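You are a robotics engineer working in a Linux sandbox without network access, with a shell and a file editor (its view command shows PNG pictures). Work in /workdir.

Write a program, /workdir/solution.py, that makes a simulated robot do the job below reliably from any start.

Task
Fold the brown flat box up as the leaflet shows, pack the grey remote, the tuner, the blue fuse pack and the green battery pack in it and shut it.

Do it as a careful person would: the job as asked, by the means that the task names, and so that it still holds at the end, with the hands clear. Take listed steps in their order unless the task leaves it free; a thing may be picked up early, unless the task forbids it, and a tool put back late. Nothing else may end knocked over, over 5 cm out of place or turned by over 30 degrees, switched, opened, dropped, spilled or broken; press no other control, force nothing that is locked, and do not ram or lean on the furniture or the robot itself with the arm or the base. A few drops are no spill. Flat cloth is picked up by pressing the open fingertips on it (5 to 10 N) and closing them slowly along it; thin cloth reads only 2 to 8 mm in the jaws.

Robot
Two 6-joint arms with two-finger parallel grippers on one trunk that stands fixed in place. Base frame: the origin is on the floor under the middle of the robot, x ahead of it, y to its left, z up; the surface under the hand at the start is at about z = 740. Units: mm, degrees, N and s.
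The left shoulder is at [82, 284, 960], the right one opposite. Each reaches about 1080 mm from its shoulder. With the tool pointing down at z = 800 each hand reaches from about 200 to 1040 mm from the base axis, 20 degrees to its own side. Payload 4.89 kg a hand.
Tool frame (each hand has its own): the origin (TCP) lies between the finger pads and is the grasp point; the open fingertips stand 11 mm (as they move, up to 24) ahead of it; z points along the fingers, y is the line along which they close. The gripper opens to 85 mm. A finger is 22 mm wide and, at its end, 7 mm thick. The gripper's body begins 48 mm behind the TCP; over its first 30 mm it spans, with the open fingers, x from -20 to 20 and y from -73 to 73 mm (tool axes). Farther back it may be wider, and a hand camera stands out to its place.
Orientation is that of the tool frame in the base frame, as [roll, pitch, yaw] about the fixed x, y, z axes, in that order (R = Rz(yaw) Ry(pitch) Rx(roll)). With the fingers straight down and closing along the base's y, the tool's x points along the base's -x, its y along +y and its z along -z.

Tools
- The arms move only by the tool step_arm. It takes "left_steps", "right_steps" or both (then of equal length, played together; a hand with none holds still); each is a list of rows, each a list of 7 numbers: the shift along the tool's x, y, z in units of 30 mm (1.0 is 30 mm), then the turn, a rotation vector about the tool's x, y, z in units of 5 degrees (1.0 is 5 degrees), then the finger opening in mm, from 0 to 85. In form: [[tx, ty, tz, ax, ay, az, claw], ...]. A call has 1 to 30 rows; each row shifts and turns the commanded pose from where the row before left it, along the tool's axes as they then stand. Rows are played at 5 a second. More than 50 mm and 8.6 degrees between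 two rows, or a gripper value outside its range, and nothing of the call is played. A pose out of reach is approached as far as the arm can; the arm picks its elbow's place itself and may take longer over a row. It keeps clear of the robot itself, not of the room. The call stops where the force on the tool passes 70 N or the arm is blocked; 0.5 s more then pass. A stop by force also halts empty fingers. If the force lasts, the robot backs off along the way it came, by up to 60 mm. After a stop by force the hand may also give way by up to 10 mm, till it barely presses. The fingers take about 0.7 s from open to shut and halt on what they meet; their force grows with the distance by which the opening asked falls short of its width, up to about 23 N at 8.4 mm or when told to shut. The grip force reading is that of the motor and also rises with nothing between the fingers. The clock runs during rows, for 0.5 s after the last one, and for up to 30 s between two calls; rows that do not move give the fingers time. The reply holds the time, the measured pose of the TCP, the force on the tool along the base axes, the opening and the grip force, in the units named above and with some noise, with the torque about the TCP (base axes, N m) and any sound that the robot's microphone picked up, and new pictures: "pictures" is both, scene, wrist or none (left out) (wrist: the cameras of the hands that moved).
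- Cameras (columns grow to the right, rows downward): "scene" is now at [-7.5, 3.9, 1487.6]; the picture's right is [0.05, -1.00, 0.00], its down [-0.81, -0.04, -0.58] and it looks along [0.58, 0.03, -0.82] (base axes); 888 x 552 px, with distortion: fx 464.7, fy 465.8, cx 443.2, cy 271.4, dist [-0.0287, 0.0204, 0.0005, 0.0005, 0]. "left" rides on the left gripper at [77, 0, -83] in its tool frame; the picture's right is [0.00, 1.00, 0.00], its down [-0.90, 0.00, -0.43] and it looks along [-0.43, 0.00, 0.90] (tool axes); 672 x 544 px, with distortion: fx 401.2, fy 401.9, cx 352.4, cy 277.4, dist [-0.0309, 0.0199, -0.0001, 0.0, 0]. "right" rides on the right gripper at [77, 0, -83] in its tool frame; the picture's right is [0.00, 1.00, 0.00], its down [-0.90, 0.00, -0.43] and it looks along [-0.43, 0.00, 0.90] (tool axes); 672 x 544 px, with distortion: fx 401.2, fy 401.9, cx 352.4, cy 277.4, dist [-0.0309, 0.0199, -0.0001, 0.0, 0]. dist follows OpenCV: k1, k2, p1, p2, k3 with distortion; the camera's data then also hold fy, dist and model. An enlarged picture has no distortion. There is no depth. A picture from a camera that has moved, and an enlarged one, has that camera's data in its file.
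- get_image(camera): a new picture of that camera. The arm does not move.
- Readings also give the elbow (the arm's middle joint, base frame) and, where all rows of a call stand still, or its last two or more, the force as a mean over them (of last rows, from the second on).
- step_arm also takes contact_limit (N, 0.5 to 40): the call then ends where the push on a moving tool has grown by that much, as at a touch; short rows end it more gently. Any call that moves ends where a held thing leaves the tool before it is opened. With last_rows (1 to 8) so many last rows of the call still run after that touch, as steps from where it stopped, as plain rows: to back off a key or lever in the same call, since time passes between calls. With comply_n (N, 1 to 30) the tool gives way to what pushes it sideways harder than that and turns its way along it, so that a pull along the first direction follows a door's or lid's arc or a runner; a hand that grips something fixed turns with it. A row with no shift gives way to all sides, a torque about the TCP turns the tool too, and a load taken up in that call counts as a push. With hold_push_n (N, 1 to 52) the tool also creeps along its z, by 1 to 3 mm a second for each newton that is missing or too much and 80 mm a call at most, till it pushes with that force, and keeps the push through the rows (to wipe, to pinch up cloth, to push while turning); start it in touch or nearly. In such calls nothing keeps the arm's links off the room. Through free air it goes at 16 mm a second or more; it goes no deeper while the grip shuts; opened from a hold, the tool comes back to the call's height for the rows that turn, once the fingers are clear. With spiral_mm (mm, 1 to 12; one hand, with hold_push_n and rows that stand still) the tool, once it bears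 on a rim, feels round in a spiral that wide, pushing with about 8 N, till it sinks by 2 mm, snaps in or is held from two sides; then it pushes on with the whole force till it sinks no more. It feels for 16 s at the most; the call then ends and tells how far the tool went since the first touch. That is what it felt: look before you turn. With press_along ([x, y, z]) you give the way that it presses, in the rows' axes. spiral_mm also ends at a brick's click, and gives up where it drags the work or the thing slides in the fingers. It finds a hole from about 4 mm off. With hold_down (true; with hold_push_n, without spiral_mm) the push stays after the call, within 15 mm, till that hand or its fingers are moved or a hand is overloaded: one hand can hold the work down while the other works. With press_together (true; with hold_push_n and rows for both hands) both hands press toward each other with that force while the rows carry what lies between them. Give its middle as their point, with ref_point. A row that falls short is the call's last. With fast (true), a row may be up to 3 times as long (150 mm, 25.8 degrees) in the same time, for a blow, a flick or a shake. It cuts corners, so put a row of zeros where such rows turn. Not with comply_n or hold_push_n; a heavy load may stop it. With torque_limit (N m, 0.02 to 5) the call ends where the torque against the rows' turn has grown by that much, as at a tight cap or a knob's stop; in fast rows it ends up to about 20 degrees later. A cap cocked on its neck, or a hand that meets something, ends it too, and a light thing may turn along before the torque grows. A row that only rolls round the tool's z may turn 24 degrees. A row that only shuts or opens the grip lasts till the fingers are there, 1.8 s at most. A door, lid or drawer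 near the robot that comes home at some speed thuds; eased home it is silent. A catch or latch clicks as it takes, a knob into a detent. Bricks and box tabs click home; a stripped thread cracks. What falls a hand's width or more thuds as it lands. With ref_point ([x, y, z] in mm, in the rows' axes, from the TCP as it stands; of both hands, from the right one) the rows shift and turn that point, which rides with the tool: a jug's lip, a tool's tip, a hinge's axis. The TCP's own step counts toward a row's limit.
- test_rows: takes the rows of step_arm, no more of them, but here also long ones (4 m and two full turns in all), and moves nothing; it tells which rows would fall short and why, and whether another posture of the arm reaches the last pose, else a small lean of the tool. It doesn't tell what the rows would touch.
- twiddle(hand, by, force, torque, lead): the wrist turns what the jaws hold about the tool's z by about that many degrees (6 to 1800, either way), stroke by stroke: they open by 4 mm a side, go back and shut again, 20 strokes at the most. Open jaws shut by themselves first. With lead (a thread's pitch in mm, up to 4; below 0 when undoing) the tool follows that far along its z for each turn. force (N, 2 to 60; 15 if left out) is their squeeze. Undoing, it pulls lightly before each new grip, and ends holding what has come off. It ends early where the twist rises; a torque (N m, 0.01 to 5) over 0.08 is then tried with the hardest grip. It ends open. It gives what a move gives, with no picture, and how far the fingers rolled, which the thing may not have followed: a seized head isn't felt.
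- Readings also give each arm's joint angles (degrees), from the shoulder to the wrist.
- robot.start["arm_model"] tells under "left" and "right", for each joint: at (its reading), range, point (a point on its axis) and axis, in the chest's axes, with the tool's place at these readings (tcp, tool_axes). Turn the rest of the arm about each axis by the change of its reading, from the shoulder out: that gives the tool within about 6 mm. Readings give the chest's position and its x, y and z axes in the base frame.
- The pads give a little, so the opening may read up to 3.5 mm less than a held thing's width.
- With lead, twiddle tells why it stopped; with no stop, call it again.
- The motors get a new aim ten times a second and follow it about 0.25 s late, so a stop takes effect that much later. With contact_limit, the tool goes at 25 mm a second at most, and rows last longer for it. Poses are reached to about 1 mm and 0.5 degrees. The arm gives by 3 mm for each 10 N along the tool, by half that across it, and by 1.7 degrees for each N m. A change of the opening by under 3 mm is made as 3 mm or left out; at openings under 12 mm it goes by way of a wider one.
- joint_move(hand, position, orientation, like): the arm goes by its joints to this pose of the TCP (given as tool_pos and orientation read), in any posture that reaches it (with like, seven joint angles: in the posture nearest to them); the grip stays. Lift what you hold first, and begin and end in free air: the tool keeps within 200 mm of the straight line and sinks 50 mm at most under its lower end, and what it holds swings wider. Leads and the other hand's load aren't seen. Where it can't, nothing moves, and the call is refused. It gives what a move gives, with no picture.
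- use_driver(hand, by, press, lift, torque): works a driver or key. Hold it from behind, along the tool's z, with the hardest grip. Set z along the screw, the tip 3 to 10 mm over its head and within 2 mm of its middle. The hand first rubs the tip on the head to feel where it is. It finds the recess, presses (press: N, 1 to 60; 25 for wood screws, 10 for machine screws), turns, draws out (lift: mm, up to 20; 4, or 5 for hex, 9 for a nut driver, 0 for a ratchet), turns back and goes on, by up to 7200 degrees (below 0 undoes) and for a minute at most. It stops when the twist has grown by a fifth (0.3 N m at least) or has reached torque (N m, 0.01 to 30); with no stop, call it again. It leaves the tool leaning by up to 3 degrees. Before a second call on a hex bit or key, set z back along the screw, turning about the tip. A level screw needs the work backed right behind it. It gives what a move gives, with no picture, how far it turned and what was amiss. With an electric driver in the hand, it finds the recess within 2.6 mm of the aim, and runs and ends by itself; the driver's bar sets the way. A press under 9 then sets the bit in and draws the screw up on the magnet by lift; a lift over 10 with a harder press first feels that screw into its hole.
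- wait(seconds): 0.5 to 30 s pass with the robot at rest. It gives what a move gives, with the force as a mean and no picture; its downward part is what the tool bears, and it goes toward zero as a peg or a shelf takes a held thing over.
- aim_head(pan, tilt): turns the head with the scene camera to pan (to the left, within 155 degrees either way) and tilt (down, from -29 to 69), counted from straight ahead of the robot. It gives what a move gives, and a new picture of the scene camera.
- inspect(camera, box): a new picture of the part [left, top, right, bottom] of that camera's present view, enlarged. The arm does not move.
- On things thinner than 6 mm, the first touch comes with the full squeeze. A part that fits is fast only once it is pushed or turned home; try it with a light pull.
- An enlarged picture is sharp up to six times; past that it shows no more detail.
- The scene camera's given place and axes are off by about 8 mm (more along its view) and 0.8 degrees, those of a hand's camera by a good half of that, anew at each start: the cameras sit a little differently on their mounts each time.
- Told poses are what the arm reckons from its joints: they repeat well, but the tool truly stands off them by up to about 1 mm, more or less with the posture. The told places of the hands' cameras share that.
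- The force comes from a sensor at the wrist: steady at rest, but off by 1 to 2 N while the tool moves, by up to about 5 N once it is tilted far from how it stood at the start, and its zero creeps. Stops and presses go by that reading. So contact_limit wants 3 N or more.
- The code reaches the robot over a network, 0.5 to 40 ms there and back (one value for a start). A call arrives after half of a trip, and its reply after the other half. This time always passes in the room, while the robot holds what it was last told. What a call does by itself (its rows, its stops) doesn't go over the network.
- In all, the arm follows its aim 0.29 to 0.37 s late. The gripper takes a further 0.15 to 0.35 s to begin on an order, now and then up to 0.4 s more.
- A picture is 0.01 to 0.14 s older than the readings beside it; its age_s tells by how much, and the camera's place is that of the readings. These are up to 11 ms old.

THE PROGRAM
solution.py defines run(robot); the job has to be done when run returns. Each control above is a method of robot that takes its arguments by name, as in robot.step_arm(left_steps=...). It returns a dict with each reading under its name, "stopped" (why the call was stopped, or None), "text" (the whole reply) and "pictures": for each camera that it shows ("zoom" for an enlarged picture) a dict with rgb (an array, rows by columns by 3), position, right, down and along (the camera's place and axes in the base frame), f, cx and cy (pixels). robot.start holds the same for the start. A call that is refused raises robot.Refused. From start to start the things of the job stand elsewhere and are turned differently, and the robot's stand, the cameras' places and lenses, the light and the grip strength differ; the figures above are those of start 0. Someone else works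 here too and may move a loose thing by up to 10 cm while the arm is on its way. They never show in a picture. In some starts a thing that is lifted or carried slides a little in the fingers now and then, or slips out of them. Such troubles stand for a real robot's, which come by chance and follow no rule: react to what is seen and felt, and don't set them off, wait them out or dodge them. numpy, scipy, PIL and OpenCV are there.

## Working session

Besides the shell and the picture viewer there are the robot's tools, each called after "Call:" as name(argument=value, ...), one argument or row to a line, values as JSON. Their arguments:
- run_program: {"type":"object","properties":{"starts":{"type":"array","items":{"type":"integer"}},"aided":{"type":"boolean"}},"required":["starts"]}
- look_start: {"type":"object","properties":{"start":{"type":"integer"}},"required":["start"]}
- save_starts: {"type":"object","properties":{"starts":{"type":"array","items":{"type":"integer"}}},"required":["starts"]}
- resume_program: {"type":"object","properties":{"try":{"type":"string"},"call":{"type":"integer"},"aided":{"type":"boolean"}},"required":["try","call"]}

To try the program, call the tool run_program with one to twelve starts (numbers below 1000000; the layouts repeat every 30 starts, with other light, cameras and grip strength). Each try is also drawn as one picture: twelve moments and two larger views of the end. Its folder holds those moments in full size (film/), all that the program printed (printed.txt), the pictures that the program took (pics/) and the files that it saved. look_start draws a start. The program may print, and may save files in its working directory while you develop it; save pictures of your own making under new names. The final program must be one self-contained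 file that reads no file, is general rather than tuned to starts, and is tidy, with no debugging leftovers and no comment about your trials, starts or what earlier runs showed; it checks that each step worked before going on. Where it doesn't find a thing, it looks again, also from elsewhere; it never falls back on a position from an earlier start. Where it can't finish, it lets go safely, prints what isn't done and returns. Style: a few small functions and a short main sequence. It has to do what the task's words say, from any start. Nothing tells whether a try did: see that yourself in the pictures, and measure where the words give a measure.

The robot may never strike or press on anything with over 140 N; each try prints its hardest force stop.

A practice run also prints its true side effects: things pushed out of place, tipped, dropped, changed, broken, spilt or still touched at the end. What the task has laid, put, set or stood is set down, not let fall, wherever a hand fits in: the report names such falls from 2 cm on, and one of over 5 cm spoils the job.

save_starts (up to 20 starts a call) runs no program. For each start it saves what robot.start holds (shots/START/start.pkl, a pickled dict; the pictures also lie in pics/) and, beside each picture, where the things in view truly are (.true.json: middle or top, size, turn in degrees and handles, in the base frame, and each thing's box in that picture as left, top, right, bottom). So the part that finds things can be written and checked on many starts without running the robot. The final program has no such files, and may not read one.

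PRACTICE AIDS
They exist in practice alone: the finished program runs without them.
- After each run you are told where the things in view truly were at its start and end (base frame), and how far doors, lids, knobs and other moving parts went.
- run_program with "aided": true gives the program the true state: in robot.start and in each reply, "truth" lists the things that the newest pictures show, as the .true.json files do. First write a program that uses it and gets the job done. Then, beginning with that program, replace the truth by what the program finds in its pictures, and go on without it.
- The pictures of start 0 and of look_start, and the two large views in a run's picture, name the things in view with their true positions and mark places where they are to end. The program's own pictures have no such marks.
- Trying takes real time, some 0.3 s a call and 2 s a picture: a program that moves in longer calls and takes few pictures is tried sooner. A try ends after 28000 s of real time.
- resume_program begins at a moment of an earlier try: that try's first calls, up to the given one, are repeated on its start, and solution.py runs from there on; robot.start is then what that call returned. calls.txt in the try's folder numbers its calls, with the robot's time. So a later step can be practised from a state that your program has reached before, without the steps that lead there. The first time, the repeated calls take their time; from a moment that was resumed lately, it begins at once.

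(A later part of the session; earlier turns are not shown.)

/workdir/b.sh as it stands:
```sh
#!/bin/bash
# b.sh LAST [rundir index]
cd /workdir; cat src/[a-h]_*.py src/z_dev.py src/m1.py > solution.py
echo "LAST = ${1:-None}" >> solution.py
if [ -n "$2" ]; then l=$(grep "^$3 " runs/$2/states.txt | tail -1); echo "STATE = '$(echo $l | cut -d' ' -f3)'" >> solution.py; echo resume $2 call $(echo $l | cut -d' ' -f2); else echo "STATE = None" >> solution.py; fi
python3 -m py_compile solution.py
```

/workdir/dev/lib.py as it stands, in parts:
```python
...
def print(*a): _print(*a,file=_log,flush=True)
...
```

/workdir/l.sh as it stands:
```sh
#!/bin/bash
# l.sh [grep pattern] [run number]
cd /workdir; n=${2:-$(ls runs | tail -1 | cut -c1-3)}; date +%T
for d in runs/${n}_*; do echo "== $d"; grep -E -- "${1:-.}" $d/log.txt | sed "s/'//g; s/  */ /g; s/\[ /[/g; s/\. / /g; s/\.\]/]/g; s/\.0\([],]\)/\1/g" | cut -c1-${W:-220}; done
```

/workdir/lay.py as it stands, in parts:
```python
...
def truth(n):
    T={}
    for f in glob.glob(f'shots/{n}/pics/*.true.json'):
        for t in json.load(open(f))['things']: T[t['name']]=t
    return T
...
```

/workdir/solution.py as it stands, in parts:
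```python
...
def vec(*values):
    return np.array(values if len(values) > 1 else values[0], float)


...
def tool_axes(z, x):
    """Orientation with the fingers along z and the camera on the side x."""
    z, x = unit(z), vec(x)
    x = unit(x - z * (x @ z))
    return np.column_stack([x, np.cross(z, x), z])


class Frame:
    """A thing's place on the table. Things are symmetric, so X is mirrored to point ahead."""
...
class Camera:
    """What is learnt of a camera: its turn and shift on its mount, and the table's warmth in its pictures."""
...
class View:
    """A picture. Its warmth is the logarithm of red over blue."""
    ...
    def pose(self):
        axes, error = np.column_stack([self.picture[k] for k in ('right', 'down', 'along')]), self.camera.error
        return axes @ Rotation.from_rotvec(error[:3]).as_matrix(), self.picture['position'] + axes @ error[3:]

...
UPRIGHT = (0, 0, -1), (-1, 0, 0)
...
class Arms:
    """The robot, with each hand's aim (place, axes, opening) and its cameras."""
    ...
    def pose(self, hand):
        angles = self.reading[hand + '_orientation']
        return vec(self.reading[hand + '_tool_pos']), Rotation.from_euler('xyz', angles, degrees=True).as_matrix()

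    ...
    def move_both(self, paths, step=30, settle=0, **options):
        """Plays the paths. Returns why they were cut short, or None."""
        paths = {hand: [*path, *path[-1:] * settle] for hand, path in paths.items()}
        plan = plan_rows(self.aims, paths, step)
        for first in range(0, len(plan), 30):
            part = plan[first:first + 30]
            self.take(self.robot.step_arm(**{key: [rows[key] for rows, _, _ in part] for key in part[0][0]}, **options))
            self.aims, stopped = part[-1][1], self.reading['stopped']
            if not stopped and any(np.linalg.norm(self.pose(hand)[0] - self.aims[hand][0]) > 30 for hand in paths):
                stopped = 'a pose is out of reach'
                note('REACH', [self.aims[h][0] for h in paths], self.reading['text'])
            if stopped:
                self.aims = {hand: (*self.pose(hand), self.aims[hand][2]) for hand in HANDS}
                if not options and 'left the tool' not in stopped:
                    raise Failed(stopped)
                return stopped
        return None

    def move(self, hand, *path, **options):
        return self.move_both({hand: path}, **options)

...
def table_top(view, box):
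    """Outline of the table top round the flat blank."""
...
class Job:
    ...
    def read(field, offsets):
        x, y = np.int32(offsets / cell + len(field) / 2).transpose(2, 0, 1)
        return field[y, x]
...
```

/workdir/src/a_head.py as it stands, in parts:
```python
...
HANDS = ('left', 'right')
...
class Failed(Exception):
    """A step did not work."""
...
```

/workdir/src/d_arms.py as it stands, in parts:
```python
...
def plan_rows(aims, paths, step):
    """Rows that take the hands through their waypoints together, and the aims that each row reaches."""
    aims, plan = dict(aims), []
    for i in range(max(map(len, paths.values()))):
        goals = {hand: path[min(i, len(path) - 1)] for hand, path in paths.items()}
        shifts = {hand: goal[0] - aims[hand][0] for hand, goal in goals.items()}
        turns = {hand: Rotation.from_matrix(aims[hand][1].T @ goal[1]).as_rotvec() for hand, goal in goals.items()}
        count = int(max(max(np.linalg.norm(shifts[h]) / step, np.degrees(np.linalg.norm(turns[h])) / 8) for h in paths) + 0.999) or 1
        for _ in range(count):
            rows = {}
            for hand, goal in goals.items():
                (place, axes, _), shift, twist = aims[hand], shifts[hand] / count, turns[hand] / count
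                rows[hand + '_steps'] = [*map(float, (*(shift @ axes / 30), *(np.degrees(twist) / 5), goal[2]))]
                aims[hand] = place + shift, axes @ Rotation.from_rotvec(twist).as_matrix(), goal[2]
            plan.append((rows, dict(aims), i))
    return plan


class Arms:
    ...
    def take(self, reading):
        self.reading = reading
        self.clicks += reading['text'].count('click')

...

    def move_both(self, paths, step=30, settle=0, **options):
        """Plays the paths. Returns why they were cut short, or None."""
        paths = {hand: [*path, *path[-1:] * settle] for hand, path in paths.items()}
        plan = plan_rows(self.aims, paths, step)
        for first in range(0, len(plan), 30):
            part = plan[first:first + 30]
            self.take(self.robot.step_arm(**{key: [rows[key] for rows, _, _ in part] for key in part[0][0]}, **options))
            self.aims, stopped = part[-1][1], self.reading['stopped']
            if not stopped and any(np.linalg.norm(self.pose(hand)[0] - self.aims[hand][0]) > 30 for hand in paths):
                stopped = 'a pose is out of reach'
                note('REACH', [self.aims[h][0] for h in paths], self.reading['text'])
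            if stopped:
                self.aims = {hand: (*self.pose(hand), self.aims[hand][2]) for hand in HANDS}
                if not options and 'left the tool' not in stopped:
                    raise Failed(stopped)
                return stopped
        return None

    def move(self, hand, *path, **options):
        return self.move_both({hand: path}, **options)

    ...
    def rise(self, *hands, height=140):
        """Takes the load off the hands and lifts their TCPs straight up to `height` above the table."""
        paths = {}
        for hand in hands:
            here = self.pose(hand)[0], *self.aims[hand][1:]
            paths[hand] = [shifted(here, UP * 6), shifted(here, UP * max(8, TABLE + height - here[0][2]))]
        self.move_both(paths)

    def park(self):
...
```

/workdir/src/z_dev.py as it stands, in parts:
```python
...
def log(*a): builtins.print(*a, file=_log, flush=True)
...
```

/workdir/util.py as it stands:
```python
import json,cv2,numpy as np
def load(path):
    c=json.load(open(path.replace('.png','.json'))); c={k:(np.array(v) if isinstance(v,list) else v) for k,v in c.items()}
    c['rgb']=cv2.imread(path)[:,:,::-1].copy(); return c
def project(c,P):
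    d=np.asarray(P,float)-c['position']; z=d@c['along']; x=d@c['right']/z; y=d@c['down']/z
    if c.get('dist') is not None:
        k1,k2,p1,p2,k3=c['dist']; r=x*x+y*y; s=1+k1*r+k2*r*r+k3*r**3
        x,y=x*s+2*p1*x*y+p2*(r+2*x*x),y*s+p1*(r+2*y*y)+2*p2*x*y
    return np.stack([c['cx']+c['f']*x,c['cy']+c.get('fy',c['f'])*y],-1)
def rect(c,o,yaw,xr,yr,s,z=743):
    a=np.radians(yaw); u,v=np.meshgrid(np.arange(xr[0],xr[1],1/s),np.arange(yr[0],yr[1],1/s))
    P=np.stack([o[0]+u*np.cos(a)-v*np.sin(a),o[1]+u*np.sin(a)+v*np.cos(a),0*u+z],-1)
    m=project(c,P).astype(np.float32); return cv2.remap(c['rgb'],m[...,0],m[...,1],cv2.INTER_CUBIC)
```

```bash
cd /workdir && grep -h -i -E 'short|reach' runs/*/log.txt runs/*/printed.txt 2>/dev/null | grep -v REACH | cut -c1-330 | sort | uniq | head -12; grep -h "commanded pose" runs/*/printed.txt runs/*/log.txt | cut -c1-300 | awk '{print length, $0}' | sort -rn | head -3
```

```text
   TEXT 656.3 right hand out of reach, approached as far as the arm can: row 13 (row 13: the arm can't take that pose from this posture; short by 42.0 mm and 0.0 de
FAILED a pose is out of reach
RETRY a pose is out of reach
300 [touch] t=12.3 L p=[ 500.3  500.  1000.1] e=[0.3 0.  0.1] F=[0.2 0.2 0.1] gap=85.1 R p=[ 599.9 -379.8  763.6] e=[0. 0. 0.] F=[0.2 0.7 0.6] gap=0.0 stopped in row 8 (right hand): the force on the tool changed by as much as was asked; the commanded pose now lies on the row's line, as far along as the 
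300 [table] t=11.0 L p=[459.1  24.8 768.6] e=[ 0.1 -0.2  7.7] F=[0.4 0.1 2.7] gap=0.0 R p=[666.3 -48.2 763.8] e=[0. 0. 0.] F=[0.3 0.1 1.4] gap=0.0 stopped in row 5 (right hand): the force on the tool changed by as much as was asked; the commanded pose now lies on the row's line, as far along as the tool
300 [table] t=10.5 L p=[459.6  25.  767.8] e=[0.1 0.  0. ] F=[-2.8  1.3 19.6] gap=0.0 R p=[666.6 -47.8 763.5] e=[0. 0. 0.] F=[0.2 0.  1.3] gap=0.0 stopped in row 5 (right hand): the force on the tool changed by as much as was asked; the commanded pose now lies on the row's line, as far along as the tool
```

```bash
cd /workdir && grep -h -i -r "out of reach, approached" runs/ --include=*.txt | cut -c1-600 | head -3; grep -l "out of reach, approached" runs/*/*.txt;  grep -h -r "the commanded pose" runs/ --include=*.txt | sed 's/.*stopped in row [0-9]*//' | cut -c1-330 | awk '{print length, $0}' | sort -rn | uniq | awk '!s[substr($0,20,50)]++' | head -8
```

```text
   TEXT 656.3 right hand out of reach, approached as far as the arm can: row 13 (row 13: the arm can't take that pose from this posture; short by 42.0 mm and 0.0 de
runs/041_start15/log.txt
145  (right hand): the force on the tool changed by as much as was asked; the commanded pose now lies on the row's line, as far along as the tool got
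144  (right hand): the force on the tool passed its limit at 70 N (the readings are from after the stop); the commanded pose is now the measured one
143  (left hand): the force on the tool passed its limit at 70 N (the readings are from after the stop); the commanded pose is now the measured one
87  (right hand): the held thing left the tool; the commanded pose is now the measured one
64  (right hand): the held thing left the tool; the commanded pose 
64  (left hand): the held thing left the tool; the commanded pose i
```

```bash
cd /workdir && cat src/[a-h]_*.py src/z_dev.py > solution.py && cat >> solution.py <<'E'
def run(robot):
    a = Arms(robot)
    up = tool_axes(*UPRIGHT)
    for x in (850, 940, 965, 1010, 800):
        try: a.move('right', (vec(x, -420, 1000), up, 0), step=45, settle=1)
        except Failed as e: log(e)
        log(x, a.pose('right')[0], a.aims['right'][0], a.reading['stopped'], [l for l in a.reading['text'].split('\n') if 'reach' in l])
    log(list(a.reading))
E
```

```text
(no output)
```

Call:
run_program(
  starts=[0],
  aided=true,
)

```text
start 0: the program ran to its end; ended at 7 s after 5 calls; force stops 3, the hardest at 118 N; side effects: none; picture: runs/044_start0/film.png
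truly, at the start (base frame, mm): brown flat box middle [499.0, -30.0, 741.0], turned 4.0 degrees; grey remote middle [445.0, -311.0, 749.0], turned -52.0 degrees; brown flat box inside top [499.0, -28.0, 743.0], turned 4.0 degrees; tuner middle [598.0, -258.0, 748.0], turned -133.0 degrees; blue fuse pack middle [585.0, 486.0, 751.0], turned -156.0 degrees; green battery pack middle [593.0, 410.0, 749.0], turned -44.0 degrees; brown flat box wall top middle [509.0, -168.0, 741.0], turned to -0.0 degrees (shut 90.0, open 0.0); brown flat box inner wall middle [511.0, -194.0, 741.0], turned to -0.0 degrees (shut 90.0, open 0.0); brown flat box front wall middle [507.0, -140.0, 741.0], turned to -0.0 degrees (shut 90.0, open 0.0); brown flat box right front ear middle [632.0, -133.0, 741.0], turned to -0.0 degrees (shut 90.0, open 0.0); brown flat box left front ear middle [382.0, -151.0, 741.0], turned to -0.0 degrees (shut 90.0, open 0.0); brown flat box right side middle [624.0, -20.0, 741.0], turned to 0.0 degrees (shut 90.0, open 0.0); brown flat box right lid wing middle [598.0, 198.0, 741.0], turned to 0.0 degrees (shut 90.0, open 0.0); brown flat box lid flap middle [475.0, 287.0, 741.0], turned to 0.0 degrees (shut 90.0, open 0.0); brown flat box left side middle [373.0, -39.0, 741.0], turned to 0.0 degrees (shut 90.0, open 0.0); brown flat box back wall middle [491.0, 81.0, 741.0], turned to -0.0 degrees (shut 90.0, open 0.0)
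truly, at the end (base frame, mm): brown flat box middle [499.0, -30.0, 741.0], turned 4.0 degrees; grey remote middle [445.0, -311.0, 749.0], turned -52.0 degrees; brown flat box inside top [499.0, -28.0, 743.0], turned 4.0 degrees; tuner middle [598.0, -258.0, 748.0], turned -133.0 degrees; blue fuse pack middle [585.0, 486.0, 751.0], turned -156.0 degrees; green battery pack middle [593.0, 410.0, 749.0], turned -44.0 degrees; brown flat box right lid wing middle [598.0, 198.0, 741.0], turned to 0.0 degrees (shut 90.0, open 0.0); brown flat box lid flap middle [475.0, 287.0, 741.0], turned to 0.0 degrees (shut 90.0, open 0.0); brown flat box lid middle [483.0, 186.0, 741.0], turned to 0.0 degrees (shut 90.0, open 0.0); brown flat box right back ear middle [616.0, 89.0, 741.0], turned to 0.0 degrees (shut 90.0, open 0.0); brown flat box right front ear middle [632.0, -133.0, 741.0], turned to -0.0 degrees (shut 90.0, open 0.0); brown flat box back wall middle [491.0, 81.0, 741.0], turned to -0.0 degrees (shut 90.0, open 0.0); brown flat box left lid wing middle [367.0, 180.0, 741.0], turned to 0.0 degrees (shut 90.0, open 0.0); leaflet middle [818.0, 3.0, 873.0], turned -85.0 degrees
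truly, parts that move: brown flat box wall top turns from 90 (shut) to 0 (open) degrees: -0 at the start, -0 to -0 on the way, -0 at the end; brown flat box inner wall turns from 90 (shut) to 0 (open) degrees: -0 at the start, -0 to -0 on the way, -0 at the end; brown flat box front wall turns from 90 (shut) to 0 (open) degrees: -0 at the start, -0 to -0 on the way, -0 at the end; brown flat box right front ear turns from 90 (shut) to 0 (open) degrees: -0 at the start, -0 to -0 on the way, -0 at the end; brown flat box left front ear turns from 90 (shut) to 0 (open) degrees: -0 at the start, -0 to -0 on the way, -0 at the end; brown flat box right side turns from 90 (shut) to 0 (open) degrees: 0 at the start, 0 to 0 on the way, 0 at the end; brown flat box right lid wing turns from 90 (shut) to 0 (open) degrees: 0 at the start, 0 to 0 on the way, 0 at the end; brown flat box lid flap turns from 90 (shut) to 0 (open) degrees: 0 at the start, 0 to 0 on the way, 0 at the end
```

```bash
cd /workdir && W=500 ./l.sh | grep -v -E '^(left|right|chest|head)'
```

```text
23:07:24
== runs/044_start0
850 [850 -420.1 999.4] [850 -420 1000] None []
stopped in row 3 (right hand): the force on the tool passed its limit at 114 N (the readings are from after the stop); the commanded pose is now the measured one
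940 [912.3 -419.6 1001.7] [912.3 -419.6 1001.7] stopped in row 3 (right hand): the force on the tool passed its limit at 114 N (the readings are from after the stop); the commanded pose is now the measured one []
stopped in row 2 (right hand): the force on the tool passed its limit at 118 N (the readings are from after the stop); the commanded pose is now the measured one
965 [918.2 -417.2 1001.5] [918.2 -417.2 1001.5] stopped in row 2 (right hand): the force on the tool passed its limit at 118 N (the readings are from after the stop); the commanded pose is now the measured one [right hand out of reach, approached as far as the arm can: row 2 (row 2: joint 3 at its end (1 is at the shoulder); short by 28.0 mm and 0.0 degrees)]
stopped in row 2 (right hand): the force on the tool passed its limit at 91 N (the readings are from after the stop); the commanded pose is now the measured one
1010 [919.6 -418.2 997.4] [919.6 -418.2 997.4] stopped in row 2 (right hand): the force on the tool passed its limit at 91 N (the readings are from after the stop); the commanded pose is now the measured one [right hand out of reach, approached as far as the arm can: row 1 (row 1: joint 3 at its end (1 is at the shoulder); short by 4.0 mm and 0.0 degrees)]
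800 [799.7 -420.3 1004.4] [800 -420 1000] None []
[stopped, text, time, left_tool_pos, left_orientation, left_force, left_wrist_torque, left_finger_gap, left_grip_force, left_joint angles, left_elbow, right_tool_pos, right_orientation, right_force, right_wrist_torque, right_finger_gap, right_grip_force, right_joint angles, right_elbow, "right joints allow a turn about the tools z of", chest position, chest axes, head pan, tilt, stops so far, truth, pictures]
```

```bash
cd /workdir && cat src/[a-h]_*.py src/z_dev.py > solution.py && cat >> solution.py <<'E'
def run(robot):
    a = Arms(robot)
    up = tool_axes(*UPRIGHT)
    for z in (1200, 1400, 1460, 1500, 1200):
        try: a.move('right', (vec(700, -420, z), up, 0), step=45, settle=1)
        except Failed as e: log(e)
        log(z, a.pose('right')[0], a.aims['right'][0], a.reading['stopped'], [l for l in a.reading['text'].split('\n') if 'reach' in l])
E
sed -i "s/stopped = 'a pose is out of reach'/stopped = None/" solution.py
cat > t_far.py <<'E'
import pickle,sys,glob
exec(''.join(open(f'src/{k}.py').read() for k in ('a_head','b_model','c_vision','d_arms','e_find','e_room')))
from util import load; from lay import truth
out=pickle.load(open('leaf.pkl','rb'))
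for n in range(30):
    c=Camera(); c.error=out[n][2]
    v=View(load(f'shots/{n}/pics/000_scene.png'),c); B=Frame(*out[n][0]); top=table_top(v,B); T=truth(n)
    L=np.linalg.norm(np.diff(top.points[top.simplices],axis=1)[:,0],axis=1)*(top.equations[:,0]>0.8); e=top.equations[L.argmax()]
    m=[int(-(vec(T[k]['centre'][:2])@e[:2]+e[2])) for k in ('grey remote','tuner','blue fuse pack','green battery pack') if k in T]
    print(n,m,*([round(-(vec(912,-420)@e[:2]+e[2]))] if n==0 else []),end=' | ')
E
python3 t_far.py
```

```text
0 [486, 335, 376, 365] 16 | 1 [444, 235, 310, 205] | 2 [476, 524, 334, 494] | 3 [399, 164, 187, 328] | 4 [359, 215, 445, 235] | 5 [465, 263, 391, 512] | 6 [447, 181, 335, 517] | 7 [454, 262, 483, 388] | 8 [335, 543, 482, 328] | 9 [406, 521, 282, 413] | 10 [402, 224, 442, 526] | 11 [487, 333, 153, 525] | 12 [513, 347, 503, 372] | 13 [186, 461, 466, 539] | 14 [451, 292, 225, 413] | 15 [186, 364, 483, 344] | 16 [284, 444, 195, 483] | 17 [456, 188, 257, 471] | 18 [421, 309, 455, 491] | 19 [430, 290, 205, 556] | 20 [257, 414, 406, 211] | 21 [477, 360, 487, 246] | 22 [442, 309, 409, 258] | 23 [483, 222, 508, 425] | 24 [448, 272, 508, 462] | 25 [435, 237, 288, 302] | 26 [467, 217, 301, 216] | 27 [458, 166, 481, 263] | 28 [395, 333, 431, 226] | 29 [505, 382, 209, 432] | 
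```

Call:
run_program(
  starts=[0],
  aided=true,
)

```text
start 0: the program ran to its end; ended at 8 s after 5 calls; force stops 0; side effects: none; picture: runs/045_start0/film.png
truly, at the start (base frame, mm): brown flat box middle [499.0, -30.0, 741.0], turned 4.0 degrees; grey remote middle [445.0, -311.0, 749.0], turned -52.0 degrees; brown flat box inside top [499.0, -28.0, 743.0], turned 4.0 degrees; tuner middle [598.0, -258.0, 748.0], turned -133.0 degrees; blue fuse pack middle [585.0, 486.0, 751.0], turned -156.0 degrees; green battery pack middle [593.0, 410.0, 749.0], turned -44.0 degrees; brown flat box wall top middle [509.0, -168.0, 741.0], turned to -0.0 degrees (shut 90.0, open 0.0); brown flat box inner wall middle [511.0, -194.0, 741.0], turned to -0.0 degrees (shut 90.0, open 0.0); brown flat box front wall middle [507.0, -140.0, 741.0], turned to -0.0 degrees (shut 90.0, open 0.0); brown flat box right front ear middle [632.0, -133.0, 741.0], turned to -0.0 degrees (shut 90.0, open 0.0); brown flat box left front ear middle [382.0, -151.0, 741.0], turned to -0.0 degrees (shut 90.0, open 0.0); brown flat box right side middle [624.0, -20.0, 741.0], turned to 0.0 degrees (shut 90.0, open 0.0); brown flat box right lid wing middle [598.0, 198.0, 741.0], turned to 0.0 degrees (shut 90.0, open 0.0); brown flat box lid flap middle [475.0, 287.0, 741.0], turned to 0.0 degrees (shut 90.0, open 0.0); brown flat box left side middle [373.0, -39.0, 741.0], turned to 0.0 degrees (shut 90.0, open 0.0); brown flat box back wall middle [491.0, 81.0, 741.0], turned to -0.0 degrees (shut 90.0, open 0.0)
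truly, at the end (base frame, mm): brown flat box middle [499.0, -30.0, 741.0], turned 4.0 degrees; grey remote middle [445.0, -311.0, 749.0], turned -52.0 degrees; brown flat box inside top [499.0, -28.0, 743.0], turned 4.0 degrees; tuner middle [598.0, -258.0, 748.0], turned -133.0 degrees; blue fuse pack middle [585.0, 486.0, 751.0], turned -156.0 degrees; green battery pack middle [593.0, 410.0, 749.0], turned -44.0 degrees; brown flat box right lid wing middle [598.0, 198.0, 741.0], turned to 0.0 degrees (shut 90.0, open 0.0); brown flat box lid flap middle [475.0, 287.0, 741.0], turned to 0.0 degrees (shut 90.0, open 0.0); brown flat box lid middle [483.0, 186.0, 741.0], turned to 0.0 degrees (shut 90.0, open 0.0); brown flat box right back ear middle [616.0, 89.0, 741.0], turned to 0.0 degrees (shut 90.0, open 0.0); brown flat box inner wall middle [511.0, -194.0, 741.0], turned to -0.0 degrees (shut 90.0, open 0.0); brown flat box right front ear middle [632.0, -133.0, 741.0], turned to -0.0 degrees (shut 90.0, open 0.0); brown flat box back wall middle [491.0, 81.0, 741.0], turned to -0.0 degrees (shut 90.0, open 0.0); brown flat box wall top middle [509.0, -168.0, 741.0], turned to -0.0 degrees (shut 90.0, open 0.0); brown flat box left lid wing middle [367.0, 180.0, 741.0], turned to 0.0 degrees (shut 90.0, open 0.0); leaflet middle [818.0, 3.0, 873.0], turned -85.0 degrees
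truly, parts that move: brown flat box wall top turns from 90 (shut) to 0 (open) degrees: -0 at the start, -0 to -0 on the way, -0 at the end; brown flat box inner wall turns from 90 (shut) to 0 (open) degrees: -0 at the start, -0 to -0 on the way, -0 at the end; brown flat box front wall turns from 90 (shut) to 0 (open) degrees: -0 at the start, -0 to -0 on the way, -0 at the end; brown flat box right front ear turns from 90 (shut) to 0 (open) degrees: -0 at the start, -0 to -0 on the way, -0 at the end; brown flat box left front ear turns from 90 (shut) to 0 (open) degrees: -0 at the start, -0 to -0 on the way, -0 at the end; brown flat box right side turns from 90 (shut) to 0 (open) degrees: 0 at the start, 0 to 0 on the way, 0 at the end; brown flat box right lid wing turns from 90 (shut) to 0 (open) degrees: 0 at the start, 0 to 0 on the way, 0 at the end; brown flat box lid flap turns from 90 (shut) to 0 (open) degrees: 0 at the start, 0 to 0 on the way, 0 at the end
```

```bash
cd /workdir && W=400 ./l.sh | grep -v -E '^(left|right|chest|head)'
```

```text
23:08:18
== runs/045_start0
1200 [700.3 -420.5 1200.2] [700 -420 1200] None []
 REACH [array([700., -420., 1400])] time: 4.1
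1400 [699.8 -420.5 1344 ] [700 -420 1400] None [right hand out of reach, approached as far as the arm can: row 4 (row 4: joint 3 at its end (1 is at the shoulder); short by 16.0 mm and 0.0 degrees)]
 REACH [array([700., -420., 1460])] time: 5.0
1460 [699.1 -420.2 1345.3] [700 -420 1460] None [right hand out of reach, approached as far as the arm can: row 1 (row 1: joint 3 at its end (1 is at the shoulder); short by 28.0 mm and 0.0 degrees)]
 REACH [array([700., -420., 1500])] time: 5.9
1500 [697.8 -419.9 1347.1] [700 -420 1500] None [right hand out of reach, approached as far as the arm can: row 1 (row 1: joint 3 at its end (1 is at the shoulder); short by 38.0 mm and 0.0 degrees)]
 REACH [array([700., -420., 1200])] time: 8.3
1200 [700.4 -420.4 1047.3] [700 -420 1200] None []
```

```bash
cd /workdir && python3 - <<'E'
s=open('src/d_arms.py').read(); i=s.index('    def move_both'); j=s.index('    def move(self')
open('src/d_arms.py','w').write(s[:i]+'''    def move_both(self, paths, step=30, settle=0, leeway=25, **options):
        """Plays the paths, which may fall short by `leeway`. Returns why they were stopped, or None."""
        paths = {hand: [*path, *path[-1:] * settle] for hand, path in paths.items()}
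        plan = plan_rows(self.aims, paths, step)
        for first in range(0, len(plan), 30):
            part = plan[first:first + 30]
            self.take(self.robot.step_arm(**{key: [rows[key] for rows, _ in part] for key in part[0][0]}, **options))
            wanted, stopped = part[-1][1], self.reading['stopped']
            short = [hand for hand in HANDS if f'{hand} hand out of reach' in self.reading['text']]
            self.aims = {hand: (*self.pose(hand), aim[2]) if stopped or hand in short else aim for hand, aim in wanted.items()}
            if stopped and (options or 'left the tool' in stopped):
                return stopped
            if stopped or any(np.linalg.norm(self.aims[hand][0] - wanted[hand][0]) > leeway for hand in short):
                raise Failed(stopped or 'a pose is out of reach')
        return None

'''+s[j:])
def sub(f,a,b,n=1):
    s=open('/workdir/src/'+f).read(); assert a in s,(f,a); s=s.replace(a,b) if n==0 else s.replace(a,b,n); open('/workdir/src/'+f,'w').write(s)
sub('d_arms.py',"plan.append((rows, dict(aims), i))","plan.append((rows, dict(aims)))")
sub('d_arms.py',"        self.move_both(paths)\n","        self.move_both(paths, leeway=height)\n")
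E
./b.sh
```

```text
(no output)
```

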